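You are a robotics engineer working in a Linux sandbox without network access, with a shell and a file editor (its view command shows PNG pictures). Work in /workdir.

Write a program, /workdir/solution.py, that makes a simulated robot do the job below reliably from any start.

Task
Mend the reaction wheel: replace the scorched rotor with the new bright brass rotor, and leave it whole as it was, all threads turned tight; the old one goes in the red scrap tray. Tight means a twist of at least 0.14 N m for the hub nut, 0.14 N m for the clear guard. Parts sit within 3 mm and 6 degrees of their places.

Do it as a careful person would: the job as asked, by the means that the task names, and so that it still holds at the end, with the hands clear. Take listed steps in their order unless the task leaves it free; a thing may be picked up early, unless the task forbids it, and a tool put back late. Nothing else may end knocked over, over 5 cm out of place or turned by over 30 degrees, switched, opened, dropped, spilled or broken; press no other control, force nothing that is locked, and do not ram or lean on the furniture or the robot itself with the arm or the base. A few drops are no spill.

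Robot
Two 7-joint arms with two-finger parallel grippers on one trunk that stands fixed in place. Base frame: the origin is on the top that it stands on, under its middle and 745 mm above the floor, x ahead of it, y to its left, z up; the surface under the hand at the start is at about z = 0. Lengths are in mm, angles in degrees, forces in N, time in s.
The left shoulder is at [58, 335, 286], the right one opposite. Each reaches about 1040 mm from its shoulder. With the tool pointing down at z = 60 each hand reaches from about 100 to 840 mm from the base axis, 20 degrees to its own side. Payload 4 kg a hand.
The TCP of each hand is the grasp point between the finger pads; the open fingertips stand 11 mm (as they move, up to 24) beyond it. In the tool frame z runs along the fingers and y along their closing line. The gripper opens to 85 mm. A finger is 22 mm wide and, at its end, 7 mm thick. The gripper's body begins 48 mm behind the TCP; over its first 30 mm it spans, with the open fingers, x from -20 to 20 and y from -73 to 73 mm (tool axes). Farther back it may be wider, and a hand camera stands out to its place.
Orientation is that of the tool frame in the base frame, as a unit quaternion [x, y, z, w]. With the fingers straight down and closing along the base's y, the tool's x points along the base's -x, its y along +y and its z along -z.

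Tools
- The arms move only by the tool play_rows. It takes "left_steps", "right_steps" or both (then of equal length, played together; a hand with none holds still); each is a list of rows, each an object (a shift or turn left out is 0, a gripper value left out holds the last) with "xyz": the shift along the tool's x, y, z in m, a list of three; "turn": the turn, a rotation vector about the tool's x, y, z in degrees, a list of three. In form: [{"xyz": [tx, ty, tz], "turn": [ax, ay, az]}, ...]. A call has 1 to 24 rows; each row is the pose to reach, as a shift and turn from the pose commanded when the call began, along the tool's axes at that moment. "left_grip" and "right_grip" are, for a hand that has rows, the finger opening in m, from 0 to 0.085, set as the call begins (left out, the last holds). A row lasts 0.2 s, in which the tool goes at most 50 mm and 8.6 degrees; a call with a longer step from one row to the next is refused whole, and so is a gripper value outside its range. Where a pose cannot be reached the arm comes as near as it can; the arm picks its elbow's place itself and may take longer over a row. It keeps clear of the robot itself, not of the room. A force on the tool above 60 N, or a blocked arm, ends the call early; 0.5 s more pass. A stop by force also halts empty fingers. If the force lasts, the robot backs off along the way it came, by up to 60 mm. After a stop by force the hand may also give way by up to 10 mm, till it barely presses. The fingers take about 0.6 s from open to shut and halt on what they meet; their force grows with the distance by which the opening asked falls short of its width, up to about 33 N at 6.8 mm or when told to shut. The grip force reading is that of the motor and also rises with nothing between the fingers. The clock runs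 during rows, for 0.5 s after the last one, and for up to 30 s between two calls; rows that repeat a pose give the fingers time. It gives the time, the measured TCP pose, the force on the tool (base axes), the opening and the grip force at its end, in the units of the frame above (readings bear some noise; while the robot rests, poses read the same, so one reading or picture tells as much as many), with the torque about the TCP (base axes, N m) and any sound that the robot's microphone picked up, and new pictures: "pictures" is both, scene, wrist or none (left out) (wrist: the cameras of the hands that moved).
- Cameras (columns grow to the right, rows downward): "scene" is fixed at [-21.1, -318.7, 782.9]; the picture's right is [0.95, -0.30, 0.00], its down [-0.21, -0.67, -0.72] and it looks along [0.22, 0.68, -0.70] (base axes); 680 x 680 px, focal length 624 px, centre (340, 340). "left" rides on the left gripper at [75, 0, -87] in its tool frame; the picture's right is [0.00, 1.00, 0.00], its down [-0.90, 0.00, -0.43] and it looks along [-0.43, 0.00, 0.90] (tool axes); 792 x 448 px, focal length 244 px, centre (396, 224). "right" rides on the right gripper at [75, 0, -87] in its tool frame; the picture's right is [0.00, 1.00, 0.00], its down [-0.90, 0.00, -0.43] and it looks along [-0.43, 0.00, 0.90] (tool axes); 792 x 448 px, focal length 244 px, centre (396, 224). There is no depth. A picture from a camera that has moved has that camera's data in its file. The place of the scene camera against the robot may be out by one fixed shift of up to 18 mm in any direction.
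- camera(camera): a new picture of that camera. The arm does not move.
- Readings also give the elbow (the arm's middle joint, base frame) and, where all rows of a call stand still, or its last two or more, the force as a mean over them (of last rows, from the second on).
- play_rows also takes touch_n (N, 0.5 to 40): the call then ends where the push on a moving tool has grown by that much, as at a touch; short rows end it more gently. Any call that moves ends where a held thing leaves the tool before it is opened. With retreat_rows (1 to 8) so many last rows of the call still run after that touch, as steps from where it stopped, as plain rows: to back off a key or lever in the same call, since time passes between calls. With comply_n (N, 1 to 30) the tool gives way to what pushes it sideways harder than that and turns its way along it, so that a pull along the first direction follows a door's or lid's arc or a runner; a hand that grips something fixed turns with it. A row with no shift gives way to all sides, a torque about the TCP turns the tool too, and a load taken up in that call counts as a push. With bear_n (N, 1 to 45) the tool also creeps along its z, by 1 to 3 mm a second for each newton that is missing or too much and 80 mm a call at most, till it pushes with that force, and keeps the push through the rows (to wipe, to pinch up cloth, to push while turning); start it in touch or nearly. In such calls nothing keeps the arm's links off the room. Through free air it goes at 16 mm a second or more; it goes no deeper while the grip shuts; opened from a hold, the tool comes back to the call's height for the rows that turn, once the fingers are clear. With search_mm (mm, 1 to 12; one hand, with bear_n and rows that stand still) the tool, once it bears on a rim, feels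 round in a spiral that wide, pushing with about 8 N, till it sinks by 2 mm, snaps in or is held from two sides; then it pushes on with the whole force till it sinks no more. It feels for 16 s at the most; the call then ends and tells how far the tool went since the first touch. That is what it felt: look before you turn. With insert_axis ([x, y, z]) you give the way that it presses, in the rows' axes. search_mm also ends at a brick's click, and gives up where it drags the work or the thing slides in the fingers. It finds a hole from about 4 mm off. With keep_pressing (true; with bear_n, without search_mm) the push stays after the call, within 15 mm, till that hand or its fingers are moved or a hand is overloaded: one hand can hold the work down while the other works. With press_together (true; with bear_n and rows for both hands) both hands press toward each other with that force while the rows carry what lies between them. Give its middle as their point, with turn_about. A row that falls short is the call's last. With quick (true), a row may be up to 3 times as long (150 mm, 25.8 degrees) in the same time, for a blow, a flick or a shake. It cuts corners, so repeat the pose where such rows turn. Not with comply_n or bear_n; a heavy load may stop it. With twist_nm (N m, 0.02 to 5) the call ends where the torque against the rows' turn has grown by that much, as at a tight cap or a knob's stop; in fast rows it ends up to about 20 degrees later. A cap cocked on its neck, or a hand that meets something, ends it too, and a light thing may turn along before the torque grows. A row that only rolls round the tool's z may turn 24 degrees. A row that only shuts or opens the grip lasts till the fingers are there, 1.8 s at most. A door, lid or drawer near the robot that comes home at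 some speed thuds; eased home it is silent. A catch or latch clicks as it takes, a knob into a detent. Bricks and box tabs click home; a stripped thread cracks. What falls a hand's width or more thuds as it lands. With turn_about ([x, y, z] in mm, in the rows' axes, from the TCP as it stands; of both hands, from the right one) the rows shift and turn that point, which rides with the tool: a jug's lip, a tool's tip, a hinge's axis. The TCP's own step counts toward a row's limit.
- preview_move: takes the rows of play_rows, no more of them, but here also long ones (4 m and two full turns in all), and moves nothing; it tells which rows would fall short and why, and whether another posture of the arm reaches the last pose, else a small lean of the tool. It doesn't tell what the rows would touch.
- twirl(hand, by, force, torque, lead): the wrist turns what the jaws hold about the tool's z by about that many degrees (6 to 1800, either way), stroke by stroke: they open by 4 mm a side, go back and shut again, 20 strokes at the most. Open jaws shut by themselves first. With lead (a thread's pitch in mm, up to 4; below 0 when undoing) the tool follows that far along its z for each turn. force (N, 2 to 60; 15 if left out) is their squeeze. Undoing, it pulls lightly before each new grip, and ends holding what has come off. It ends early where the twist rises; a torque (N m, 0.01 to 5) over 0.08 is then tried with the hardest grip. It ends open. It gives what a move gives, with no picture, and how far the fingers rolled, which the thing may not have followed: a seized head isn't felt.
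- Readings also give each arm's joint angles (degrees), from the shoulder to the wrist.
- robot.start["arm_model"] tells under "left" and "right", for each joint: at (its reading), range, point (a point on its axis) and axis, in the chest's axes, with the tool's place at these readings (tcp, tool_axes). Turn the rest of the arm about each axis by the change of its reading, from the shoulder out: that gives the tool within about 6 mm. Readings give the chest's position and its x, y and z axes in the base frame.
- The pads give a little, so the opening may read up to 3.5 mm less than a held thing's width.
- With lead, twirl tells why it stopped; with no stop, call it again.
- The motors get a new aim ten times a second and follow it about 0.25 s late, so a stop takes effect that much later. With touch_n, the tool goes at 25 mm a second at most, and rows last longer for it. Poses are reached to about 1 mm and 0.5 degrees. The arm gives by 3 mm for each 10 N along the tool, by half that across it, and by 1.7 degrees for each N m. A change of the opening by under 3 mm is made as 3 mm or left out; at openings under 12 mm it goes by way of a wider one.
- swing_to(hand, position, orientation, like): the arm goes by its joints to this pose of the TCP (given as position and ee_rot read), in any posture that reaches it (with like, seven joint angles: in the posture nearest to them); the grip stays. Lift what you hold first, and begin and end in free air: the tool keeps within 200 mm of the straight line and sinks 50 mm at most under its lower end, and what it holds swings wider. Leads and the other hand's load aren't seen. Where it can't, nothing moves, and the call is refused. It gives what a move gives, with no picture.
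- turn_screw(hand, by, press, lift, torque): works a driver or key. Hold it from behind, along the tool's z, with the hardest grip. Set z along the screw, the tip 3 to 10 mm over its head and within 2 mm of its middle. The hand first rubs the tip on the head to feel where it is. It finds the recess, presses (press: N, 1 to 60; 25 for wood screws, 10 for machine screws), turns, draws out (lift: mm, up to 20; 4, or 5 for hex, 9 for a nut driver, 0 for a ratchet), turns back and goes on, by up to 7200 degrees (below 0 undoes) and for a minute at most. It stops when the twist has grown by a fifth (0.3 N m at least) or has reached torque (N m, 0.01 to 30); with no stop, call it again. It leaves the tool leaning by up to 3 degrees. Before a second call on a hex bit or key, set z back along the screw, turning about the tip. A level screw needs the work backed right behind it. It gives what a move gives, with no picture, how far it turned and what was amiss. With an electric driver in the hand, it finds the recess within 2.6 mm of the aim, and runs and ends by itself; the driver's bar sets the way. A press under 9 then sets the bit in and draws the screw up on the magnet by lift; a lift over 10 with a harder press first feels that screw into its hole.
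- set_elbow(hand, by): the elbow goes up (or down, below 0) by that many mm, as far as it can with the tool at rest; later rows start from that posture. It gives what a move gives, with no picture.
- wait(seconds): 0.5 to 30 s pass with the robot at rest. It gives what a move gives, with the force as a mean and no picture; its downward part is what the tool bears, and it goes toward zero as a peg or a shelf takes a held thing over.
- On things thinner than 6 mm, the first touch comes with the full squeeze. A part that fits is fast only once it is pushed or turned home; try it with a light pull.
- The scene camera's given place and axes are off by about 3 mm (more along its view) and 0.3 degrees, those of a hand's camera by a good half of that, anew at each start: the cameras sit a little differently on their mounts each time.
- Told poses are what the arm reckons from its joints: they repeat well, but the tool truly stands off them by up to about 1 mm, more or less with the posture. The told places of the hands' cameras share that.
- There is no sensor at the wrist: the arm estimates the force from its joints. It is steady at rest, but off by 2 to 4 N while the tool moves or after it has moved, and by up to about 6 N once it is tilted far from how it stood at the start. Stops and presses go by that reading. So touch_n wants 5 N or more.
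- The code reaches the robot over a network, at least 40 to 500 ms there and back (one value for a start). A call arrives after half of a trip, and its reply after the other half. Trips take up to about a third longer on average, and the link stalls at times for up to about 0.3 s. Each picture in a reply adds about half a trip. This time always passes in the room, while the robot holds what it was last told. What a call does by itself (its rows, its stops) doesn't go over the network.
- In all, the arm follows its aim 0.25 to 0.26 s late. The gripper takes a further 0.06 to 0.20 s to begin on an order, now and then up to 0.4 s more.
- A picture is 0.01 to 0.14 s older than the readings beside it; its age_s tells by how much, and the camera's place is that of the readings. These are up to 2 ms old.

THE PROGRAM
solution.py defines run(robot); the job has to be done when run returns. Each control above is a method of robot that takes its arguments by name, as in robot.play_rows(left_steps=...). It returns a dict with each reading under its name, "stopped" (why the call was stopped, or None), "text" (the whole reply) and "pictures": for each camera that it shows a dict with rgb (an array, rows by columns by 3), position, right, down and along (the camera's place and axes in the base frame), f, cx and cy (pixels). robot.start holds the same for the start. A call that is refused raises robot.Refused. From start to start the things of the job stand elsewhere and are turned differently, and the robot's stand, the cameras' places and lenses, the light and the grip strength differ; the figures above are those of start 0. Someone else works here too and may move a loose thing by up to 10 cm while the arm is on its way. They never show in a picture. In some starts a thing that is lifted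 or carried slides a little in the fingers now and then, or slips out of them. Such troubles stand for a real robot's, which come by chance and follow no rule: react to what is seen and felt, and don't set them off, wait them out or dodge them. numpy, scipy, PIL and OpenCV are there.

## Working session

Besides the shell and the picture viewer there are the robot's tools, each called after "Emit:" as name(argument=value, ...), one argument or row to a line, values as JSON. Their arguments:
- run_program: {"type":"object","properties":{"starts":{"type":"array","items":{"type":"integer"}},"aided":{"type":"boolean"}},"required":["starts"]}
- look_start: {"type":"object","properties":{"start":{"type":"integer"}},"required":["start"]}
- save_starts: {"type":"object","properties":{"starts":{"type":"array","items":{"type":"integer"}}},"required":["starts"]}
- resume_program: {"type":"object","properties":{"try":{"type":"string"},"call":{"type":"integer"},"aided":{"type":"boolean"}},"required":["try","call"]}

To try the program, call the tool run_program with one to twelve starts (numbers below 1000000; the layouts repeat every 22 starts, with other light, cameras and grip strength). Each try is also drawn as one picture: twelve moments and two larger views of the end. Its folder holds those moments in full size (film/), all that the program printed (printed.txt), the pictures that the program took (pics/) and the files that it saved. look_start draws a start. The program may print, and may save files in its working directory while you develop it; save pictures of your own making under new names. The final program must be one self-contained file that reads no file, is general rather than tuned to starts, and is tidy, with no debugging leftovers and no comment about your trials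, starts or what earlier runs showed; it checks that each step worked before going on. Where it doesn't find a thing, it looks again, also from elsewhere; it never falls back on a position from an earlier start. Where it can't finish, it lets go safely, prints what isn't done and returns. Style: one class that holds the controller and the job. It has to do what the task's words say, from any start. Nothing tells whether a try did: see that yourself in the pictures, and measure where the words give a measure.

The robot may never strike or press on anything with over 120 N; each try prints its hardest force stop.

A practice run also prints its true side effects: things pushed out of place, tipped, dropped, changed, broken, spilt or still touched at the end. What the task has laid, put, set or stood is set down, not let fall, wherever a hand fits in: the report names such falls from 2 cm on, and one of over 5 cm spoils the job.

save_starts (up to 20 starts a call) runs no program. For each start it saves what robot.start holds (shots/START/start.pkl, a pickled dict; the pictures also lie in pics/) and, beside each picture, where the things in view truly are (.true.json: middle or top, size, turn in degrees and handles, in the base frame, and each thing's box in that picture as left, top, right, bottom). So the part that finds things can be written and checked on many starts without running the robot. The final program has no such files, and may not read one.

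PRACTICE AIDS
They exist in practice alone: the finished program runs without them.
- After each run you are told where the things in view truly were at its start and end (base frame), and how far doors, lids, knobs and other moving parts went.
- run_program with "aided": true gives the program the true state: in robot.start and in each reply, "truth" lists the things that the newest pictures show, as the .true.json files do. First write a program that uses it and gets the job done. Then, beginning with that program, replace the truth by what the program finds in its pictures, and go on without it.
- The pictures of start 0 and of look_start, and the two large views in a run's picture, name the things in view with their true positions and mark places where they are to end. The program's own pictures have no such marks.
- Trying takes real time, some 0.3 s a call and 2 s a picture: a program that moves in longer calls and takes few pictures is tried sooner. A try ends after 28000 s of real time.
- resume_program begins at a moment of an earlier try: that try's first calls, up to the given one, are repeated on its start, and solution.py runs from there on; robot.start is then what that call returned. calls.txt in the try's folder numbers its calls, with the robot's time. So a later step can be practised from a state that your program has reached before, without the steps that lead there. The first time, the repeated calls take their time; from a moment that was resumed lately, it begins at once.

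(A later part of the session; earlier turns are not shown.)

```bash
cd /workdir; cat dev/p_0head.py dev/p_1motion.py
```

```text
"""Mend the reaction wheel: swap the scorched rotor for the brass one and close the wheel up again.

Lengths are in mm and angles in degrees, in the robot's base frame.
"""
import itertools
from collections import namedtuple

import cv2
import numpy as np
from scipy.optimize import least_squares
from scipy.spatial.transform import Rotation

# width: where it is gripped; tip: height of the fingertips over its foot; seat: its foot on the wheel;
# pitch and thread: pitch and length of its thread, if it has one.
Part = namedtuple("Part", "radius height width tip seat pitch thread")
PARTS = {
    "guard": Part(45, 86, 34, 71.5, 12, 1.5, 4.5),
    "nut": Part(12, 12, 23, 1.5, 59, 1.25, 7.5),
    "disc": Part(18, 13, 22, 4.0, 46, 0, 0),
    "scorched rotor": Part(28, 16, 56, 1.8, 30, 0, 0),
    "brass rotor": Part(28, 16, 56, 1.8, 30, 0, 0),
}
OLD, NEW = "scorched rotor", "brass rotor"
PLATE_TOP, SHAFT_TOP, TRAY_FLOOR = 12, 68, 4
SCREW_RADIUS, SCREW_TOP = 70.71, 13.4
# Points of an eighth of the wheel and the table around it, and how much less blue than the plate they are.
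WHEEL_EIGHTH = ((56, 42, 12, 0), (44, 42, 12, 0), (54, 30, 12, 0), (54, 14, 12, 0), (50, 50, SCREW_TOP, 1),
                (72, 45, 6, 1), (72, 15, 6, 1), (34, 14, 22, 1), (21, 9, 46, 1.5))

# The leaflet is a board that leans back; its drawings are given across and up its face, from the middle of its
# foot (the wheel from above) and from there (the other dark ones, with their radius).
LEAFLET_HALF, LEAFLET_LEAN, LEAFLET_RISE, LEAFLET_FOOT = 210, 29.5, 266, 195
LEAFLET_EYE = 126, 68
LEAFLET_MARKS = (-152, 50, 14), (-278, 31, 9), (-77, 144, 14), (24, 146, 13)

# Mixes of the logarithms of red, green and blue.
TINTS = {"light": (0.33, 0.33, 0.33), "dark": (-0.1, -0.4, -0.5), "black": (-1, 0, 0),
         "red": (1, -0.8, -0.2), "not red": (-1, 0.8, 0.2), "yellow": (0.2, 0.8, -1)}
# A round thing as it looks: its tint at one radius differs from that at another; the heights of its foot and top.
Blob = namedtuple("Blob", "tint inside outside foot top")
TRAY = Blob("red", 40, 96, 0, 30)
BLOBS = {
    "guard": Blob("light", 43.5, 50, 3, 6),
    "nut": Blob("red", 8, 16, 0, 12),
    "disc": Blob("black", 7.5, 15.5, 3, 11),
    "scorched rotor": Blob("dark", 22, 34, 0, 16),
    "brass rotor": Blob("yellow", 22, 34, 0, 16),
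}
# The round outlines that each part shows from above: their radius, and their lower and upper edge.
RIMS = {"guard": ((17.2, 70, 86), (44.3, 0, 66)), "nut": ((11.8, 0, 12),), "disc": ((11, 3, 13), (18, 0, 3)),
        "scorched rotor": ((28, 0, 16),), "brass rotor": ((28, 0, 16),)}
# The round pieces by which a part is known from any side: their radius, wall, and ends from the part's middle; which
# end of the part shows them, and how well they show from abeam.
Piece = namedtuple("Piece", "tint radius wall low high end abeam")
BORES = {name: [Piece("black", 4, 4, end * part.height / 2, end * part.height / 2, end, 0) for end in (1, -1)]
         for name, part in PARTS.items()}
PIECES = {
    "guard": [Piece("light", 44.5, 2, -43, -29, 0, 1), Piece("black", 17, 17, 27, 43, 1, 1)],
    "nut": [Piece("red", 11.8, 8, -6, 6, 0, 1), *BORES["nut"]],
    "disc": [Piece("black", 11, 7, -3.5, 6.5, 1, 0.3), Piece("black", 18, 14, -6.5, -3.5, -1, 0.3), *BORES["disc"]],
    "scorched rotor": [Piece("dark", 28, 24, -8, 8, 0, 1), *BORES[OLD]],
    "brass rotor": [Piece("yellow", 28, 24, -8, 8, 0, 1), *BORES[NEW]],
}

HANDS = ("left", "right")
UPPER_ARM, FOREARM, HAND = 420.8, 314.4, 309.5
NEAREST, FARTHEST, WRIST_BEND = 256, 726, 118
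CAMERA_OFFSET = 75
ROLLS = range(-150, 151, 10)
# How far the tool may lean over the table; how much wider than a part the fingers open, and than one that lies askew.
MOST_LEAN, SPARE, WIDE = 42, 14, 28
# Heights: of a resting hand, of an empty hand over the closed wheel, of a part's foot over the shaft and the table.
HIGH, OVER_WHEEL, OVER_SHAFT, OVER_TABLE = 400, 135, 80, 24
TABLE_MIDDLE, TABLE_REACH = (100, 0), 680
# The twist (N m) that a tight thread must hold, the twist that ends a stroke, and how far the hand presses meanwhile.
TIGHT, TWIST_LIMIT, PRESS = 0.18, 0.38, 3
# The turn by which the hand strains a thread that has come home, to feel its twist; the pads give more on a small part.
STRAIN = {"nut": 8, "guard": 4}
# A load (N) that is more than a part weighs and less than the wheel does.
HEAVY = 5.5
# The outline of a finger and half the palm in the hand's own picture, from its centre, in focal lengths.
OPEN_FINGER = np.array([(32, 11), (48, 11), (66, 32), (82, 35), (118, 47), (146, 95), (0, 95), (0, 63), (40, 63), (45, 53),
                        (32, 32)]) / 100
SHUT_FINGER = np.array([(-2, 4), (10, 4), (17, 22), (37, 27), (72, 48), (142, 95), (0, 95), (0, 63), (0, 63), (0, 53),
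                        (-2, 32)]) / 100

# A pose: the TCP, the heading of the hand's camera side, and the lean of the tool about its closing line.
Pose = namedtuple("Pose", "at heading lean")
View = namedtuple("View", "hand position axes f centre logs")


class Trouble(Exception):
    """A step did not work out."""


class Dropped(Trouble):
    """The held part left the fingers."""

    def __init__(self, name):
        super().__init__(f"the {name} left the fingers")
        self.name = name


def wrap(angle, period=360):
    return (angle + period / 2) % period - period / 2


def unit(angle):
    return np.stack([np.cos(np.radians(angle)), np.sin(np.radians(angle))], -1)


def bearing(vector):
    vector = np.asarray(vector)
    return np.degrees(np.arctan2(vector[..., 1], vector[..., 0]))


def local(points, place):
    """The x and y of points in the frame of a place (x, y, turn)."""
    shift = points[..., :2] - place[:2]
    return shift @ unit(place[2]), shift @ unit(place[2] + 90)


class Mender:
    """The controller of both arms, the vision and the job."""

    def __init__(self, robot):
        self.robot = robot
        self.now = robot.start
        chest = np.array(self.now["chest position"], float)
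        self.shoulder = {hand: chest + [*self.now["arm_model"][hand]["point"][0][:2], 0] for hand in HANDS}
        self.aim = {hand: self.measured(hand) for hand in HANDS}
        self.pose = {hand: Pose(at, float(bearing(turn.apply([1, 0, 0]))), 0) for hand, (at, turn) in self.aim.items()}
        self.mount = {hand: np.zeros(6) for hand in HANDS}
        self.far, self.near = sorted(HANDS, key=lambda hand: abs(self.pose[hand].at[1]))
        self.hand = self.main = self.span = None
        self.planned = False
        self.held, self.offset, self.idle_force = None, 0, 0
        self.wheel = self.tray = self.leaflet = None
        self.stack = ["scorched rotor", "disc", "nut", "guard"]
        self.rise = {"nut": 0.0, "guard": 0.0}
        self.tight = set()
        self.loose, self.lost = {}, None
        self.table = self.relay = None
        self.barred, self.shunned = [], np.zeros(len(ROLLS))
        self.chance = np.random.default_rng(0)

    # ---------------------------------------------------------------- readings and rows

    def reading(self, name):
        return self.now[f"{self.hand}_{name}"]

    def measured(self, hand):
        return np.array(self.now[f"{hand}_position"], float), Rotation.from_quat(self.now[f"{hand}_ee_rot"])

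    def rows(self, places, turns):
        """The rows that lead from the commanded pose through these tool poses."""
        at, turn = self.aim[self.hand]
        shifts = turn.inv().apply(places - at) / 1000
        rolls = (turn.inv() * turns).as_rotvec(degrees=True)
        return [{"xyz": shift.tolist(), "turn": roll.tolist()} for shift, roll in zip(shifts, rolls)]

    def play(self, places, turns, opening=None, free=True, **limits):
        """Play tool poses, one a row, and keep track of the commanded pose. Returns why it stopped, or None."""
        hand, first = self.hand, 0
        at, turn = self.aim[hand]
        swing = (turn.inv() * turns[0]).as_rotvec(degrees=True)
        extra = int(max(np.linalg.norm(places[0] - at) / 49, np.hypot(*swing[:2]) / 3, abs(swing[2]) / 20))
        if extra:
            shares = np.arange(1, extra + 2)[:-1, None] / (extra + 1)
            places = np.r_[at + shares * (places[0] - at), places]
            turns = Rotation.concatenate([turn * Rotation.from_rotvec(shares * swing, degrees=True), turns])
        while first < len(places):
            count = int(np.ceil((len(places) - first) / np.ceil((len(places) - first) / 24)))
            swept = np.degrees((self.aim[hand][1].inv() * turns[first:first + count]).magnitude())
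            count = max(1, int(np.argmax(np.append(swept, 180) > 170)))
            last = first + count - 1
            order = {f"{hand}_steps": self.rows(places[first:last + 1], turns[first:last + 1]), **limits}
            if opening is not None:
                order[f"{hand}_grip"] = opening / 1000
            length = np.linalg.norm(places[last] - self.aim[hand][0])
            self.now = self.robot.play_rows(**order)
            at, turn = self.measured(hand)
            stop = self.now["stopped"] or ("out of reach" if "out of reach" in self.now["text"] else None)
            if stop:
                self.aim[hand] = at, turn
            else:
                gain = min(0.3 + length / 400, 0.9) if free else 0
                error = (turns[last].inv() * turn).as_rotvec()
                self.aim[hand] = (places[last] + gain * (at - places[last]),
                                  turns[last] * Rotation.from_rotvec(error * min(gain, 0.4)))
            if self.held and self.reading("gripper_width") < PARTS[self.held].width - 6:
                name, self.held = self.held, None
                self.loose[name] = np.r_[at[:2], 0]
                self.resync()
                raise Dropped(name)
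            if stop:
                self.resync()
                return stop
            first = last + 1
        return None

    def resync(self):
        """Take the measured place and heading as the hand's pose, after a move that ended early."""
        (at, turn), (_, heading, lean) = self.measured(self.hand), self.pose[self.hand]
        self.pose[self.hand] = Pose(at, heading + wrap(bearing(turn.apply([0, 1, 0])) + 90 - heading), lean)

    def grip(self, opening):
        """Set the opening with the hand at rest, and return the width that is read."""
        at, turn = self.aim[self.hand]
        self.play(np.array([at, at]), Rotation.concatenate([turn, turn]), opening=opening, free=False)
        return self.reading("gripper_width")

    # ---------------------------------------------------------------- the arm's shape and the room

    @staticmethod
    def fingertip(opening):
        """How far the fingertips stand beyond the TCP."""
        return np.interp(opening, [0, 28, 42, 56, 70, 85], [24.2, 23.8, 22.3, 19.8, 16, 11])

    def polar(self, hand, pose):
        """A pose as bearing and distance from the arm's foot, height, roll of the wrist, and lean."""
        shift = pose.at[:2] - self.shoulder[hand][:2]
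        azimuth = bearing(shift)
        return np.array([azimuth, np.hypot(*shift), pose.at[2], wrap(pose.heading - azimuth), pose.lean])

    def tool_poses(self, hand, polar):
        """Tool places and turns for polar poses, and the tilt that was added to bring the wrist in reach."""
        azimuth, radius, height, roll, lean = np.atleast_2d(polar).T
        places = np.c_[self.shoulder[hand][:2] + radius[:, None] * unit(azimuth), height]
        upright = Rotation.from_euler("ZXY", np.c_[azimuth + roll, np.full_like(roll, 180), lean], degrees=True)
        across = np.c_[unit(azimuth + 90), np.zeros_like(roll)]
        tilt = np.zeros_like(roll)
        for _ in range(8):
            turns = Rotation.from_rotvec(across * tilt[:, None], degrees=True) * upright
            span = np.linalg.norm(places - HAND * turns.apply([0, 0, 1]) - self.shoulder[hand], axis=1)
            tilt = np.clip(tilt + (np.clip(span, NEAREST, FARTHEST) - span) / 5.4, -35, 35)
        return places, turns, tilt

    def elbows(self, hand, wrists):
        """Where the elbow stands, at its highest, for these wrist places."""
        line = wrists - self.shoulder[hand]
        span = np.linalg.norm(line, axis=1, keepdims=True)
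        line = line / span
        up = [0, 0, 1] - line * line[:, 2:]
        along = (span ** 2 + UPPER_ARM ** 2 - FOREARM ** 2) / (2 * span)
        rise = np.sqrt(np.maximum(UPPER_ARM ** 2 - along ** 2, 0))
        return self.shoulder[hand] + along * line + rise * up / np.linalg.norm(up, axis=1, keepdims=True)

    def hand_balls(self, opening):
        """Balls (x, y, z, radius) in the tool frame that cover the hand."""
        tip, half = self.fingertip(opening), opening / 2
        balls = [(0, 0, -75, 34), (0, 0, -105, 40), (-40, 0, -100, 24), (84, 0, -97, 23), (55, 0, -112, 14)]
        balls += [(0, 0, z, 41) for z in (-140, -180, -220, -260)] + [(0, 0, -HAND, 54)]
        for side in (-1, 1):
            balls += [(0, side * (half - 1), tip - 11, 11), (0, side * (half + 2), tip - 28, 13),
                      (0, side * (half + 10), tip - 60, 21), (0, side * (44 + half / 5), -90, 21),
                      (58, side * 24, -145, 26)]
        return np.array(balls, float)

    def around_load(self, lean, radius, rises):
        """Rings of points about the held part's upright axis, so far over its foot, in the frame of the leaning tool."""
        back, _, down = self.grasp_pose(self.held, np.zeros(3), 0, lean).at
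        rings = [(*radius * unit(angle) - [back, 0], down - rise) for angle in range(0, 360, 24) for rise in rises]
        return Rotation.from_euler("y", -lean, degrees=True).apply(rings)

    def rest_pose(self, hand):
        """Where an idle hand waits: drawn in, or turned outward if its arm stands among the work."""
        if hand != self.near:
            return self.lookout(hand)
        side = np.sign(self.shoulder[hand][1])
        return Pose(np.array([self.shoulder[hand][0], self.shoulder[hand][1] + 310 * side, HIGH]), 90 * side, 0)

    def lookout(self, hand):
        """The pose from which a hand's camera sees the table around the arm's foot."""
        return Pose(np.array([230, 250 * np.sign(self.shoulder[hand][1]), HIGH]), 0, 0)

    @staticmethod
    def outside(*overshoots):
        """The distance to a solid, from how far a point lies beyond each of its pairs of faces."""
        overshoots = np.array(np.broadcast_arrays(*overshoots))
        return np.linalg.norm(np.maximum(overshoots, 0), axis=0) + np.minimum(overshoots.max(0), 0)

    @staticmethod
    def off_line(points, one, other):
        line = np.subtract(other, one)
        share = np.clip((points - one) @ line / (line @ line), 0, 1)
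        return np.linalg.norm(points - one - share[..., None] * line, axis=-1)

    def off_robot(self, hand, points):
        """The distance from points to the mast and to the other arm at rest."""
        x, y, z = np.moveaxis(points, -1, 0)
        other = HANDS[hand == "left"]
< truncated lines 293-354 >
...       balls = self.hand_balls(opening)
        if load:
            rim = self.around_load(polar[-1, 4], PARTS[load].radius - 6, [6])
            balls = np.r_[balls, [(*point, 6) for point in (*rim, rim.mean(0))]]
        points = places[:, None] + np.einsum("nij,kj->nki", turns.as_matrix(), balls[:, :3])
        shoulder = self.shoulder[hand]
        own = self.off_line(points, shoulder * [1, 1, 0], shoulder) - 60
        gaps = np.min([self.off_robot(hand, points), self.off_things(points, skip), own], axis=0) - balls[:, 3]
        wrists = places - HAND * turns.apply([0, 0, 1])
        elbows = self.elbows(hand, wrists)
        share = np.linspace(0, 0.8, 5)[:, None]
        links = np.concatenate([elbows[:, None] + share * (end - elbows)[:, None] for end in (wrists, shoulder)], 1)
        link_gaps = np.minimum(self.off_robot(hand, links), self.off_things(links)) - 48
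        bends = np.sum((wrists - elbows) * (places - wrists), axis=1) / (FOREARM * HAND)
        return np.where(bends > np.cos(np.radians(WRIST_BEND)), np.minimum(gaps.min(1), link_gaps.min(1)), -50), tilt

    # ---------------------------------------------------------------- moves

    def timed(self, way, step, roll_step=8.0, ease=True):
        """Tool poses along a polar way, one a row, of at most step mm each and gentle at both ends."""
        fine = self.filled(way, 240)
        places, turns, _ = self.tool_poses(self.hand, fine)
        cost = np.maximum(np.linalg.norm(np.diff(places, axis=0), axis=1) / step,
                          np.degrees((turns[:-1].inv() * turns[1:]).magnitude()) / roll_step)
        clock = np.r_[0, np.cumsum(cost + 1e-9)]
        ramp = [0.3, 0.65] if ease and clock[-1] > 2.5 else []
        beats = np.array(ramp + [1] * max(1, int(np.ceil(clock[-1] - 2 * sum(ramp)))) + ramp[::-1])
        times = np.cumsum(beats) / beats.sum() * clock[-1]
        return self.tool_poses(self.hand, np.array([np.interp(times, clock, column) for column in fine.T]).T)[:2]

    def reachable(self, way):
        """Whether the robot itself finds this polar way in reach."""
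        places, turns = self.timed(way, 60, 25, ease=False)
        keep = np.unique(np.linspace(0, len(places) - 1, min(len(places), 24)).round().astype(int))
        at, turn = self.aim[self.hand]
        swept = np.degrees((turn.inv() * turns[keep]).magnitude())
        keep = keep[:max(1, int(np.argmax(np.append(swept, 180) > 170)))]
        try:
            reply = self.robot.preview_move(**{f"{self.hand}_steps": self.rows(places[keep], turns[keep])})
        except self.robot.Refused:
            return True
        return "fall short" not in reply["text"]

    @staticmethod
    def filled(way, count):
        """About so many polar poses along a way."""
        return np.concatenate([np.linspace(one, other, max(count // (len(way) - 1), 3)) for one, other in zip(way, way[1:])])

    def bare(self, places):
        """How far the bare table reaches around these places."""
        cells, room = self.table
        index = np.round((places - cells[0, 0, :2]) / (cells[1, 1, :2] - cells[0, 0, :2])).astype(int)
        return room[tuple(np.clip(index, 0, len(room) - 1).T)]

    def carrying_height(self):
        return self.grasp_pose(self.held, np.array([0, 0, OVER_TABLE]), 0, self.pose[self.hand].lean).at[2]

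    def hugging(self, way):
        """A polar way, brought down to where the held part rides just clear of the table and of what stands on it."""
        fine, rises = self.filled(way, 48), np.r_[0:80:8, 96, 130, 180, 240]
        stacked = np.tile(fine, (len(rises), 1, 1))
        stacked[..., 2] = self.carrying_height() + rises[:, None]
        gaps, _ = self.clearance(self.hand, stacked.reshape(-1, 5), PARTS[self.held].width, self.held)
        places = self.tool_poses(self.hand, fine)[0][:, :2]
        costs = rises[:, None] + 2 * np.clip(11 - gaps.reshape(len(rises), -1), 0, None) ** 2
        costs[rises < 16] += 40 * (self.bare(places) < 3)
        along = np.r_[0, np.cumsum(np.linalg.norm(np.diff(places, axis=0), axis=1))]
        fine[:, 2] = (stacked[costs.argmin(0), 0, 2] - 1.5 * abs(along[:, None] - along)).max(1)
        return [way[0], *fine, way[-1]]

    def plain_ways(self, start, end):
        """Polar ways that go straight, or up, across and down, with or without a bend inward or outward."""
        floor = max(start[2], end[2])
        ways = [[start, end]] + ([self.hugging([start, end])] if self.held else [])
        for top in [floor] + [z for z in (floor + 40, floor + 90, 310, HIGH) if z > floor + 20]:
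            rise, fall = (np.r_[pose[:2], top, pose[3:]] for pose in (start, end))
            ways.append([start, rise, fall, end])
            for bulge, (first, second) in itertools.product((0, -90, 90, -200), ((0.25, 0.75), (0.02, 0.5), (0.5, 0.98))):
                out, back = rise + first * (fall - rise), rise + second * (fall - rise)
                out[3], back[3] = rise[3], fall[3]
                for via in (out, back):
                    via[1] = np.clip(via[1] + bulge, 200, 700)
                ways.append([start, rise, out, back, fall, end])
                if self.held and top == floor:
                    ways.append(self.hugging([start, out, back, end]))
        return ways

    def detours(self, start, end):
        """Polar ways through two poses that are drawn at random."""
        def clear(ones, others):
            return self.own_clearance(np.linspace(ones, others, 14).reshape(-1, 5))[0].reshape(14, -1).min(0) > 3

        low, high, up = np.minimum(start, end), np.maximum(start, end), np.array([0, 0, 30, 0, 0])
        vias = self.chance.uniform([low[0] - 25, 190, low[2], low[3] - 30, low[4]],
                                   [high[0] + 25, 720, HIGH, high[3] + 30, high[4]], (400, 5))
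        vias = vias[abs(vias[:, 3]) < 165]
        outs, backs = vias[clear(start + up, vias)], vias[clear(end + up, vias)]
        if not len(outs) or not len(backs):
            return []
        outs, backs = self.chance.choice(outs, 500), self.chance.choice(backs, 500)
        ways = [[start, start + up, outs[k], backs[k], end + up, end] for k in np.flatnonzero(clear(outs, backs))]
        ways = sorted(ways, key=lambda way: np.linalg.norm(np.diff(way, axis=0) * [7, 1, 1, 0.6, 0], axis=1).sum())[:20]
        return ways + [self.hugging(way) for way in ways if self.held]

    def own_clearance(self, polar):
        return self.clearance(self.hand, polar, max(self.reading("gripper_width"), 20), self.held)

    def best_ways(self, ways):
        """Those of the ways that keep clear of everything, the best first.

        A part is carried low and over the table, so that it doesn't fall far if it leaves the fingers.
        """
        ranked = []
        for way in ways:
            fine = self.filled(way, 120)
            gaps, tilt = self.own_clearance(fine)
            if gaps.min() < min(3, gaps[0] - 1, gaps[-1] - 1) or abs(tilt).max() > 30:
                continue
            places = self.tool_poses(self.hand, fine)[0]
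            steps = np.linalg.norm(np.diff(places, axis=0), axis=1) + 0.6 * abs(np.diff(fine[:, 3]))
            costs = 1 + np.clip(25 - gaps, 0, 25) ** 2 / 40 + abs(tilt) / 15
            if self.held:
                costs += np.clip(fine[:, 2] - self.carrying_height(), 0, None) / 4 + 20 * (self.bare(places[:, :2]) < 0)
            ranked.append((steps @ costs[1:], len(ranked), way))
        return [way for _, _, way in sorted(ranked)[:5]]

    def travel(self, goal, then=None, opening=None):
        """Go to a pose by a clear way, from which the pose "then" must be in reach too. Returns whether it did."""
        onward = [] if then is None else [self.polar(self.hand, then)]
        for _ in range(2):
            ends = self.polar(self.hand, self.pose[self.hand]), self.polar(self.hand, goal)
            ways = (way for find in (self.plain_ways, self.detours) for way in self.best_ways(find(*ends)))
            way = next((way for way in ways if self.reachable(way + onward)), None)
            if way is None:
                break
            stop = self.play(*self.timed(way, 24 if self.held else 45), opening=opening)
            if stop is None:
                self.pose[self.hand] = goal
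                self.mind_elbow()
                return True
            if stop != "out of reach":
                raise Trouble("the arm met something on its way")
        return False

    def shift(self, goal, step=20, roll_step=8.0, **options):
        """Go straight to a pose near by. Returns why the move stopped, or None."""
        way = [self.polar(self.hand, self.pose[self.hand]), self.polar(self.hand, goal)]
        stop = self.play(*self.timed(way, step, roll_step, ease=step > 5), **options)
        if stop is None:
            self.pose[self.hand] = goal
        return stop

    def settle(self, goal, step=20, **options):
        """Go straight to a pose near by, and try again till the hand stands within half a millimetre of it."""
        for _ in range(3):
            stop = self.shift(goal, step, **options)
            if stop or np.linalg.norm((self.measured(self.hand)[0] - goal.at) * [1, 1, 0.5]) < 0.6:
                return

    def raised(self, by, pose=None):
        pose = pose or self.pose[self.hand]
        return pose._replace(at=pose.at + [0, 0, by])

    def use(self, hand):
        """Make this the working hand; the other one goes to rest first."""
        if self.hand not in (None, hand):
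            self.rest()
        self.hand = hand

    def rest(self):
        goal = self.rest_pose(self.hand)
        if np.linalg.norm(self.pose[self.hand].at - goal.at) > 5 and not self.travel(goal):
            raise Trouble(f"the {self.hand} hand has no clear way to its rest")

    def upright(self):
        """The elbow's place and the joint angles with which the arm would stand in an upright plane."""
        hand = self.hand
        at, turn = self.aim[hand]
        azimuth, _, _, roll, _ = self.polar(hand, self.pose[hand])
        wrist = at - HAND * turn.apply([0, 0, 1])
        elbow = self.elbows(hand, wrist[None])[0]
        upper, fore, tool = (bearing([link[2], link[:2] @ unit(azimuth)]) % 360
                             for link in (elbow - self.shoulder[hand], wrist - elbow, at - wrist))
        sense = np.sign(self.robot.start["arm_model"][hand]["axis"][0][2])
        return elbow, np.array([sense * azimuth, wrap(upper), 0, wrap(fore - upper), 0, wrap(tool - fore), sense * roll])

    def square_up(self):
        """Swing the arm by its joints into its upright plane; the hand has to be high in free air."""
        at, turn = self.aim[self.hand]
        try:
            self.now = self.robot.swing_to(hand=self.hand, position=at.tolist(), orientation=turn.as_quat().tolist(),
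                                           like=self.upright()[1].tolist())
        except self.robot.Refused:
            return
        self.aim[self.hand] = self.measured(self.hand)

    def mind_elbow(self):
        """Bring the elbow back to its highest, from which it drifts as the hand swings and rolls.

        An upper arm that has gone over backward can't be righted that way; the hand is taken up for it.
        """
        pose, joints = self.pose[self.hand], self.reading("joint angles")
        high = self.raised(HIGH - pose.at[2])
        elbow, angles = self.upright()
        drift = elbow - self.reading("elbow")
        if pose.at[2] > HIGH - 5:
            if abs(joints[2]) > 25:
                self.square_up()
        elif joints[1] * angles[1] > 0:
            if drift[2] > 25:
                self.now = self.robot.set_elbow(hand=self.hand, by=float(drift[2]))
        elif (np.linalg.norm(drift) > 150 and not self.held
              and self.best_ways([[self.polar(self.hand, pose), self.polar(self.hand, high)]])):
            if self.shift(high, 45) is None:
                self.square_up()
            self.shift(pose, 45)

    # ---------------------------------------------------------------- where and how to take a part

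    def grasp_pose(self, name, foot, heading, lean=0):
        """The pose in which the hand holds a part whose foot is at this place."""
        part = PARTS[name]
        sine, cosine = np.sin(np.radians(lean)), np.cos(np.radians(lean))
        back = self.fingertip(part.width)
        ahead = (back - 6) * sine + (self.offset if name == self.held else 0)
        return Pose(np.array([*foot[:2] - ahead * unit(heading),
                              foot[2] + part.tip + 11 * abs(sine) + back * cosine]), heading, lean)

    def wheel_pose(self, name, rise, heading):
        """The pose in which the hand holds a part on the wheel's axis, so far over its seat."""
        return self.grasp_pose(name, np.array([*self.wheel[:2], PARTS[name].seat + rise]), heading)

    def grasps(self, hand, name, foot, leans=(0, 10, -10, 20, -20, 30, -30), spare=SPARE):
        """The clear ways for a hand to hold a part at this place, as (cost, pose), the best first."""
        azimuth = bearing(foot[:2] - self.shoulder[hand][:2])
        poses = [self.grasp_pose(name, foot, azimuth + roll, lean) for lean in leans for roll in ROLLS]
        low = np.array([self.polar(hand, pose) for pose in poses])
        found = [self.clearance(hand, low + [0, 0, rise, 0, 0], PARTS[name].width + spare, skip=(name,))
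                 for rise in (0, 30, 60)]
        gaps, tilt = np.min([gap for gap, _ in found], axis=0), found[0][1]
        costs = np.clip(20 - gaps, 0, 20) + abs(low[:, 4]) + abs(low[:, 3]) / 30 + np.resize(self.shunned, len(poses))
        return [(costs[k], poses[k]) for k in np.argsort(costs) if gaps[k] > 2 and abs(tilt[k]) < 0.2]

    def shun(self, pose):
        """Make grasps like one that didn't work out less welcome."""
        self.shunned += 12 * (abs(np.array(ROLLS) - self.polar(self.hand, pose)[3]) < 35)

    def stroke_ranges(self, hand):
        """The ranges of headings through which a hand can turn over the wheel, as (worth, low, high), the best first."""
        rolls = np.arange(-140, 141, 10)
        azimuth = bearing(self.wheel[:2] - self.shoulder[hand][:2])
        gaps = np.full(len(rolls), 999.0)
        for name, rise in (("guard", 0), ("guard", 10), ("nut", 0), ("disc", 0)):
            polar = [self.polar(hand, self.wheel_pose(name, rise, azimuth + roll)) for roll in rolls]
            gap, tilt = self.clearance(hand, np.array(polar), PARTS[name].width + SPARE, skip=("wheel",))
            gaps = np.minimum(gaps, np.where(abs(tilt) < 0.2, gap, -1))
        worths = 2 * np.minimum(gaps, 25) - 2 * np.interp(rolls, ROLLS, self.shunned)
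        return sorted(((size * 10 + worths[k:k + size + 1].min() - abs(rolls[k] + size * 5) / 4,
                        azimuth + rolls[k], azimuth + rolls[k + size])
                       for size in (15, 12, 9, 6) for k in range(len(rolls) - size) if gaps[k:k + size + 1].min() > 4),
                      reverse=True)
```

```bash
cd /workdir; cat dev/p_2vision.py
```

```text
    # ---------------------------------------------------------------- pictures

    def snap(self):
        """A new view from the working hand's camera, with what the hand and its load hide blanked out."""
        return self.view(self.hand, self.robot.camera(camera=self.hand)["pictures"][self.hand])

    def view(self, hand, picture):
        axes = np.stack([picture[axis] for axis in ("right", "down", "along")], 1)
        view = View(hand, np.array(picture["position"], float), axes, picture["f"],
                    np.array([picture["cx"], picture["cy"]]) - 0.5, np.log(picture["rgb"].astype(np.float32) + 12))
        opening = self.now[f"{hand}_gripper_width"]
        finger = (SHUT_FINGER + (OPEN_FINGER - SHUT_FINGER) * opening / 85) * view.f
        outlines = [view.centre + finger, view.centre + finger * [-1, 1]]
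        if self.held:
            part, (at, turn) = PARTS[self.held], self.measured(hand)
            rim = self.around_load(self.pose[hand].lean, part.radius + 3, [-2, part.height])
            outlines.append(cv2.convexHull(np.float32(self.project(view, at + turn.apply(rim)))))
        for outline in outlines:
            cv2.fillPoly(view.logs, [np.int32(outline)], (np.nan,) * 3)
        return view

    def project(self, view, points, mount=None):
        """The pixels of points in a view, allowing for how the camera sits on its mount."""
        mount = self.mount[view.hand] if mount is None else mount
        axes = view.axes @ Rotation.from_rotvec(mount[3:], degrees=True).as_matrix()
        kind = np.asarray(points).dtype.type
        rays = (points - kind(view.position + view.axes @ mount[:3])) @ kind(axes)
        return kind(view.centre) + kind(view.f) * rays[..., :2] / np.maximum(rays[..., 2:], 1)

    def sample(self, view, image, points):
        """The values of a view's image at points of the room; NaN where they aren't seen."""
        pixels = np.float32(self.project(view, points)).reshape(len(points), -1, 2)
        values = cv2.remap(image, pixels, None, cv2.INTER_LINEAR, borderValue=(np.nan,) * 4)
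        return values.reshape(points.shape[:-1] + image.shape[2:])

    @staticmethod
    def shade(view, tint, blur=1.5):
        """One mix of a view's log colours as a grey image, blurred by about so many mm on the table."""
        return cv2.GaussianBlur(view.logs @ np.float32(TINTS[tint]), (0, 0), blur * view.f / view.position[2])

    @staticmethod
    def grid(middle, reach, step, height=0.0):
        """A square of points on a level plane."""
        line = np.arange(-round(reach / step), round(reach / step) + 1) * step
        x, y = np.meshgrid(middle[0] + line, middle[1] + line, indexing="ij")
        return np.float32(np.stack([x, y, np.full_like(x, height, float)], -1))

    @staticmethod
    def peaks(scores, apart, count):
        """The indices of the highest scores that lie some cells apart."""
        scores = np.float32(np.nan_to_num(scores, nan=-9))
        tops = np.argwhere(scores >= cv2.dilate(scores, np.ones((2 * apart + 1,) * 2, np.uint8)))
        return [tuple(top) for top in tops[np.argsort(-scores[tuple(tops.T)])[:count]]]

    # ---------------------------------------------------------------- finders

    def blobs(self, views, blob, middle, reach, count=6):
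        """Round things that stand out from what is around them, as (score, xy), the best first."""
        cells = self.grid(middle, reach, np.clip((blob.outside - blob.inside) / 3, 2 if reach < 200 else 3.5, 6))
        around = np.float32(np.c_[unit(np.arange(0, 360, 22.5)), np.zeros(16)])
        scores = 0
        for view in views:
            image = self.shade(view, blob.tint)
            facing = (view.position - cells) @ around.T > blob.outside
            edges = cells[:, :, None] + blob.outside * around
            edges[..., 2] = np.where(facing, blob.foot, blob.top)
            contrast = (self.sample(view, image, cells[:, :, None] + blob.inside * around + [0, 0, blob.top])
                        - self.sample(view, image, edges))
            ranked = np.sort(np.nan_to_num(np.clip(contrast, -0.2, 1), nan=-0.2), axis=-1)
            scores = scores + np.maximum(ranked[..., 3:9].mean(-1), 0)
        scores = cv2.GaussianBlur(np.float32(scores), (0, 0), 1)
        return [(scores[top], np.float64(cells[top][:2])) for top in self.peaks(scores, 6, count)]

    def matches(self, looks, stencil, guess, reach, step, turns, count=1):
        """The places (x, y, turn) at which a stencil of (x, y, z, value) fits the images, as (score, place)."""
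        cells = self.grid(guess, reach, step)
        scores = np.zeros((len(turns), *cells.shape[:2]))
        for score, turn in zip(scores, turns):
            points = cells[:, :, None] + np.float32(Rotation.from_euler("z", turn, degrees=True).apply(stencil[:, :3]))
            for view, image in looks:
                values = self.sample(view, image, points)
                seen = np.float32(np.isfinite(values))
                values, share = np.nan_to_num(values), np.maximum(seen.sum(-1, keepdims=True), 1)
                values = (values - values.sum(-1, keepdims=True) / share) * seen
                wanted = (np.float32(stencil[:, 3]) - (seen @ np.float32(stencil[:, 3:])) / share) * seen
                spread = ((values ** 2).sum(-1) + 0.01 * len(stencil)) * ((wanted ** 2).sum(-1) + 1e-3)
                score += np.maximum((values * wanted).sum(-1) / np.sqrt(spread), 0) ** 3 * seen.mean(-1)
        best = scores.max(0)
        return [(best[top], np.array([*cells[top][:2], turns[scores[:, top[0], top[1]].argmax()]], float))
                for top in self.peaks(best, 4, count)]

    def refined(self, looks, stencil, place, reach, swing):
        """The best fit of a stencil near a place, as (score, place), found in ever finer steps."""
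        while True:
            score, place = self.matches(looks, stencil, place, reach, reach / 4, place[2] + np.linspace(-1, 1, 7) * swing)[0]
            if reach < 3:
                return score, place
            reach, swing = reach / 2.5, swing / 2.5

    def find_wheel(self, views, middle, reach):
        """The wheel, known by its blue plate with a screw in each corner and a round middle, as (score, place)."""
        stencil = np.unique([(x * a, y * b, z, value) for u, v, z, value in WHEEL_EIGHTH for x, y in ((u, v), (v, u))
                             for a in (-1, 1) for b in (-1, 1)], axis=0)
        looks = [(view, 3 * self.shade(view, "yellow", 1)) for view in views]
        rough = self.matches(looks, stencil, middle, reach, 8, np.arange(0, 90, 15), count=12)
        places = [place for _, place in rough if all(np.linalg.norm(place[:2] - foot[:2]) > 45 for foot in self.loose.values())]
        return max((self.refined(looks, stencil, place, 8, 10) for place in places[:4]), key=lambda fit: fit[0])

    def find_tray(self, views, middle, reach):
        """The red tray, as (score, place)."""
        stencil = []
        for inset, value in ((10, 1), (4, 1), (-4, 0), (-10, 0)):
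            for share in np.linspace(-0.85, 0.85, 5):
                for side, (z, taper) in itertools.product((-1, 1), ((30, 0), (3, 2))):
                    stencil += [(side * (65 - taper - inset), share * 50, z, value),
                                (share * 65, side * (50 - taper - inset), z, value)]
        stencil = np.array(stencil)
        looks = [(view, np.minimum(self.shade(view, "red"), 0.6)) for view in views]
        areas = [(middle, reach)] if reach < 200 else [(xy, 30) for _, xy in self.blobs(views, TRAY, middle, reach, 3)]
        found = [self.matches(looks, stencil, *area, 6, np.arange(0, 180, 12))[0] for area in areas]
        return self.refined(looks, stencil, max(found, key=lambda fit: fit[0])[1], 6, 8)

    def find_leaflet(self, views, middle, reach):
        """The leaflet, known by its drawing of the wheel from above and the other dark drawings, as (score, place)."""
        eye = [(4, 0, 0), (-4, 0, 0)] + [(*26 * unit(a), 1) for a in range(0, 360, 60)] + [(*(46 + a % 90 / 4) * unit(a), 0) for a in range(0, 360, 45)]
        face = eye + [(*radius * unit(a), value) for radius, value in ((9, 0), (19, 1), (33, 1), (43, 0))
                      for a in range(0, 360, 45)]
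        for share, side, (out, value) in itertools.product((-40, -15, 15, 40), (-1, 1), ((47, 0), (57, 1))):
            face += [(side * out, share, value), (share, side * out, value)]
        for u, v, radius in LEAFLET_MARKS:
            face += [(*(u, v) + out * unit(a), value) for out, value in ((radius - 5, 0), (radius + 7, 1))
                     for a in range(0, 360, 60)]
        lean = np.radians(LEAFLET_LEAN)
        stencil = np.array([(u, v * np.sin(lean), (v + LEAFLET_EYE[1]) * np.cos(lean), value) for u, v, value in face])
        looks = [(view, self.shade(view, "light", 2)) for view in views]
        rough = self.matches(looks, stencil[:len(eye)], middle, reach, 7, np.arange(0, 360, 20), count=20)
        found = [self.matches(looks, stencil, place, 9, 3, place[2] + np.arange(-36, 37, 3))[0] for _, place in rough]
        score, place = self.refined(looks, stencil, max(found, key=lambda fit: fit[0])[1], 4, 3)
        place[:2] -= LEAFLET_EYE[0] * unit(place[2]) + LEAFLET_EYE[1] * np.sin(lean) * unit(place[2] + 90)
        return score, place

    def piece_fits(self, view, image, piece, lies, depth):
        """For each lie (middle and axis) of a part: how a piece stands out along its outline, and how well it would show."""
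        middles, axes = np.float32(lies[:, None, :3]), np.float32(lies[:, None, 3:])
        cosine, sine = np.float32(unit(np.arange(0, 360, 24))).T[..., None]
        sight = np.float32(view.position) - middles
        along = (sight * axes).sum(-1, keepdims=True)
        off = np.linalg.norm(sight - along * axes, axis=-1, keepdims=True) + 1e-3
        toward = (sight - along * axes) / off
        spokes = cosine * toward + sine * np.cross(axes, toward)
        level, half = (piece.high + piece.low) / 2, (piece.high - piece.low) / 2
        ends = axes * np.float32(np.where((off * cosine > piece.radius) == (along > level), -1, 1) * (half > 0))
        inner, outer = (self.sample(view, image, middles + level * axes + max(half + out, 0) * ends + (piece.radius + out) * spokes)
                        for out in (-min(depth, piece.wall), depth))
        contrast, shown = np.nan_to_num(inner - outer), np.clip(piece.abeam + 2 * piece.end * along / off, 0, 1).ravel()
        return np.mean(contrast / (abs(contrast) + 0.3), axis=1) * shown, shown

    def judge(self, views, name, depth):
        """A function that scores lies of a part: all pieces that would show must, and it can't be inside a known thing."""
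        looks = [[(view, self.shade(view, piece.tint, depth / 2.5), piece) for piece in PIECES[name]] for view in views]

        def scores(lies):
            fits, shown = np.sum([[self.piece_fits(*look, lies, depth) for look in row] for row in looks], axis=0).swapaxes(0, 1)
            mean = np.sum(shown * np.log(np.maximum(fits / (shown + 1e-6), 0.02)), axis=0) / shown.sum(0)
            return np.exp(mean) * (self.off_things(lies[:, :3], (name,)) > 0)

        return scores

    @staticmethod
    def resting_height(name, axes):
        """How high the middle of a part is that rests on the table with this axis."""
        sine = np.linalg.norm(axes[..., :2], axis=-1)
        return np.max([piece.radius * sine - z * axes[..., 2] for piece in PIECES[name] for z in (piece.low, piece.high)], axis=0)

    def find_lie(self, views, name, guess, reach):
        """How a part lies that may have tipped over, as (score, middle, axis): searched on a grid, then at random."""
        radius, sided = PARTS[name].radius, name in ("guard", "disc")
        step = max(min(radius / 3, 7), reach / 50)
        cells = self.grid(guess, reach, step).reshape(-1, 3)
        on_wheel = cells[np.linalg.norm(cells[:, :2] - self.wheel[:2], axis=1) < 100]
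        cells = np.concatenate([cells] + [on_wheel + [0, 0, rise] for rise in (10, 20)])
        scores, seeds = self.judge(views, name, 0.7 * step), []
        for cosine, sine in unit(np.arange(0, 181 if sided else 91, 15 if radius > 30 else 30)):
            for way in unit(np.linspace(0, 360, round(1 + max(radius / 2, 11) * sine), endpoint=False)):
                axis = np.array([*sine * way, cosine])
                lies = np.c_[cells + [0, 0, self.resting_height(name, axis)], np.tile(axis, (len(cells), 1))]
                found = scores(lies)
                seeds += [(found[k], *lies[k]) for k in np.argsort(-found)[:2]]
        seeds = np.array(sorted(seeds, reverse=True)[:48])[:, 1:]
        for scale in (step, 0.6 * step, 2.5, 1.7):
            scores, spread = self.judge(views, name, 0.7 * scale), np.repeat([scale / 2, scale / 2 / radius], 3)
            for _ in range(6):
                tries = seeds[:, None] + self.chance.normal(size=(len(seeds), 50, 6)) * spread * np.linspace(0, 1, 50)[:, None]
                tries[..., 3:] /= np.linalg.norm(tries[..., 3:], axis=-1, keepdims=True)
                tries[..., 2] = np.maximum(tries[..., 2], self.resting_height(name, tries[..., 3:]) - 1)
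                found = scores(tries.reshape(-1, 6)).reshape(len(seeds), -1)
                seeds = tries[np.arange(len(seeds)), found.argmax(1)]
        middle, axis = seeds[found.max(1).argmax()].reshape(2, 3)
        return found.max(), middle, axis if sided or axis[2] > 0 else -axis

    # ---------------------------------------------------------------- fine measures

    def screw_fits(self, view, middle, reach, step):
        """A grid on the plate's level, and how much the view looks like a screw's head at each cell."""
        out = np.hypot(*np.moveaxis(self.grid((0, 0), 6, step)[..., :2], -1, 0))
        head = cv2.GaussianBlur(np.float32(np.select([out < 1.7, out < 4], [0, 1], 0.3)), (0, 0), 0.6 / step)
        cells, rim = self.grid(middle, reach + 6, step, SCREW_TOP), len(head) // 2
        patch = self.sample(view, np.exp(view.logs).mean(-1), cells)
        seen = cv2.blur(np.float32(np.isfinite(patch)), head.shape)[rim:-rim, rim:-rim] > 0.85
        if seen.any():
            patch = np.nan_to_num(patch, nan=np.nanmedian(patch))
            seen = seen * cv2.matchTemplate(patch, head, cv2.TM_CCOEFF_NORMED)
        return cells[rim:-rim, rim:-rim], seen

    def screws(self, view, place):
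        """The plate's screws that a close view shows, as (bearing on the plate, pixel)."""
        found = []
        for angle in range(45, 360, 90):
            cells, fits = self.screw_fits(view, place[:2] + SCREW_RADIUS * unit(place[2] + angle), 6, 0.2)
            if fits.max() > 0.62:
                found.append((angle, self.project(view, cells[np.unravel_index(fits.argmax(), fits.shape)])))
        return found

    def spot_wheel(self, view, place):
        """The place of a wheel that was turned (two screws must show) or moved (three), in a close view, or None."""
        cells, fits = self.screw_fits(view, place, 190, 0.5)
        dots = np.array([cells[top][:2] for top in self.peaks(fits, 8, 12) if fits[top] > 0.62], float)
        found = []
        for one, other in itertools.permutations(dots, 2):
            for apart, aside, turn in ((100, 50, 0), (2 * SCREW_RADIUS, 0, 45)):
                scale, along = np.linalg.norm(other - one) / apart, bearing(other - one)
                if abs(scale - 1) < 0.06:
                    middle = (one + other) / 2 + scale * aside * unit(along + 90)
                    corners = middle + scale * SCREW_RADIUS * unit(along + turn + np.arange(45, 360, 90))
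                    count = np.sum(np.linalg.norm(corners[:, None] - dots, axis=-1).min(1) < 3)
                    if count > 2 or np.linalg.norm(middle - place[:2]) < 15:
                        found.append((count - abs(scale - 1), [*middle, place[2] + wrap(along + turn - place[2], 90)]))
        return np.array(max(found)[1]) if found else None

    def fit_wheel(self, views, place, calibrate=False):
        """The wheel's place from its screws in close views, or None; several views also give the camera's mount."""
        if place is None:
            return None
        seen = [(view, angle, pixel) for view in views for angle, pixel in self.screws(view, place)]
        known = self.mount[views[0].hand]
        leeway = np.array([1.5, 1.5, 3, 0.2, 0.2, 0.2]) * (1 if calibrate else 1e-3)

        def misfits(values):
            return np.concatenate([(self.project(view, [*values[:2] + SCREW_RADIUS * unit(values[2] + angle), SCREW_TOP],
                                                 known + values[3:] * leeway) - pixel) / 0.3
                                   for view, angle, pixel in seen] + [values[3:]])

        while len(seen) >= 2 * len(views):
            fit = least_squares(misfits, np.r_[place, np.zeros(6)], loss="soft_l1", f_scale=2)
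            errors = np.linalg.norm(fit.fun[:-6].reshape(-1, 2), axis=1)
            if errors.max() < 4:
                self.mount[views[0].hand] = known + fit.x[3:] * leeway * calibrate
                return fit.x[:3]
            seen.pop(errors.argmax())
        return None

    def outline(self, view, rim, foot):
        """The foot of a round part from its outline in a close view, and the share of the outline that fits."""
        radius, low, high = rim
        around, offsets = unit(np.arange(0, 360, 5)), np.arange(-4, 4.01, 0.1)
        middle, share = np.array(foot[:2], float), 0
        for _ in range(3):
            heights = foot[2] + np.where(around @ (view.position[:2] - middle) > radius, low, high)
            points = np.dstack([middle + around[:, None] * (radius + offsets)[:, None], heights[:, None] + 0 * offsets])
            colours = cv2.GaussianBlur(self.sample(view, np.exp(view.logs / 2), points), (9, 3), 3, sigmaY=3)
            slopes = np.linalg.norm(np.gradient(colours, axis=1), axis=-1)
            good = np.isfinite(slopes).all(1)
            if good.sum() < 30:
                return foot, 0
            edges, normals = offsets[slopes[good].argmax(1)], np.c_[around, np.ones(len(around))][good]
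            fit = least_squares(lambda values: np.r_[normals @ values - edges, values[2]], np.zeros(3),
                                loss="cauchy", f_scale=0.3)
            middle = middle + fit.x[:2]
            share = np.mean(abs(fit.fun[:-1]) < 0.6) * (abs(fit.x[2]) < 1.5)
        return np.array([*middle, foot[2]]), share

    def unevenness(self, view, cells):
        """How fast the colour changes at each cell of a grid on the table; NaN where it isn't seen."""
        step = cells[1, 0, 0] - cells[0, 0, 0]
        flat = self.sample(view, cv2.GaussianBlur(view.logs, (0, 0), max(0.8, 1.5 * view.f / view.position[2])), cells)
        return np.hypot(*(np.linalg.norm(slope, axis=-1) for slope in np.gradient(flat, step, axis=(0, 1))))

    def vacant(self, view, middle, radius):
        """Whether a view shows no thing and no edge on this round patch of the table."""
        cells = self.grid(middle, radius, 3)
        inside = np.linalg.norm(cells[..., :2] - middle[:2], axis=-1) < radius
        return np.mean(self.unevenness(view, cells)[inside] > 0.05) < 0.01

    def table_map(self, views):
        """A grid on the table, and for each cell how far the bare top reaches around it; -1 beyond the table's edges."""
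        cells = self.grid(self.wheel, 700, 4)
        top, inside = np.zeros((2, *cells.shape[:2]), np.uint8)
        corners = np.array([self.wheel[:2], *(shoulder[:2] for shoulder in self.shoulder.values())])
        sure = cv2.fillConvexPoly(inside.copy(), np.int32((corners - cells[0, 0, :2])[:, ::-1] / 4), 1) > 0
        sure |= abs(np.linalg.norm(cells[..., :2] - self.wheel[:2], axis=-1) - 120) < 20
        for view in views:
            even = cv2.erode(np.uint8(self.unevenness(view, cells) < 0.02), np.ones((3, 3), np.uint8))
            labels = cv2.connectedComponents(even, connectivity=4)[1]
            shares = np.bincount(labels[sure], minlength=2)[1:] / sure.sum()
            if shares.max() > 0.15:
                top |= labels == shares.argmax() + 1
        room = 4 * cv2.distanceTransform(top, cv2.DIST_L2, 5) + 2
        cv2.fillConvexPoly(inside, cv2.convexHull(cv2.findNonZero(np.uint8(room > 30) | sure)), 1)
        return cells, np.where(top | inside, room, -1)
```

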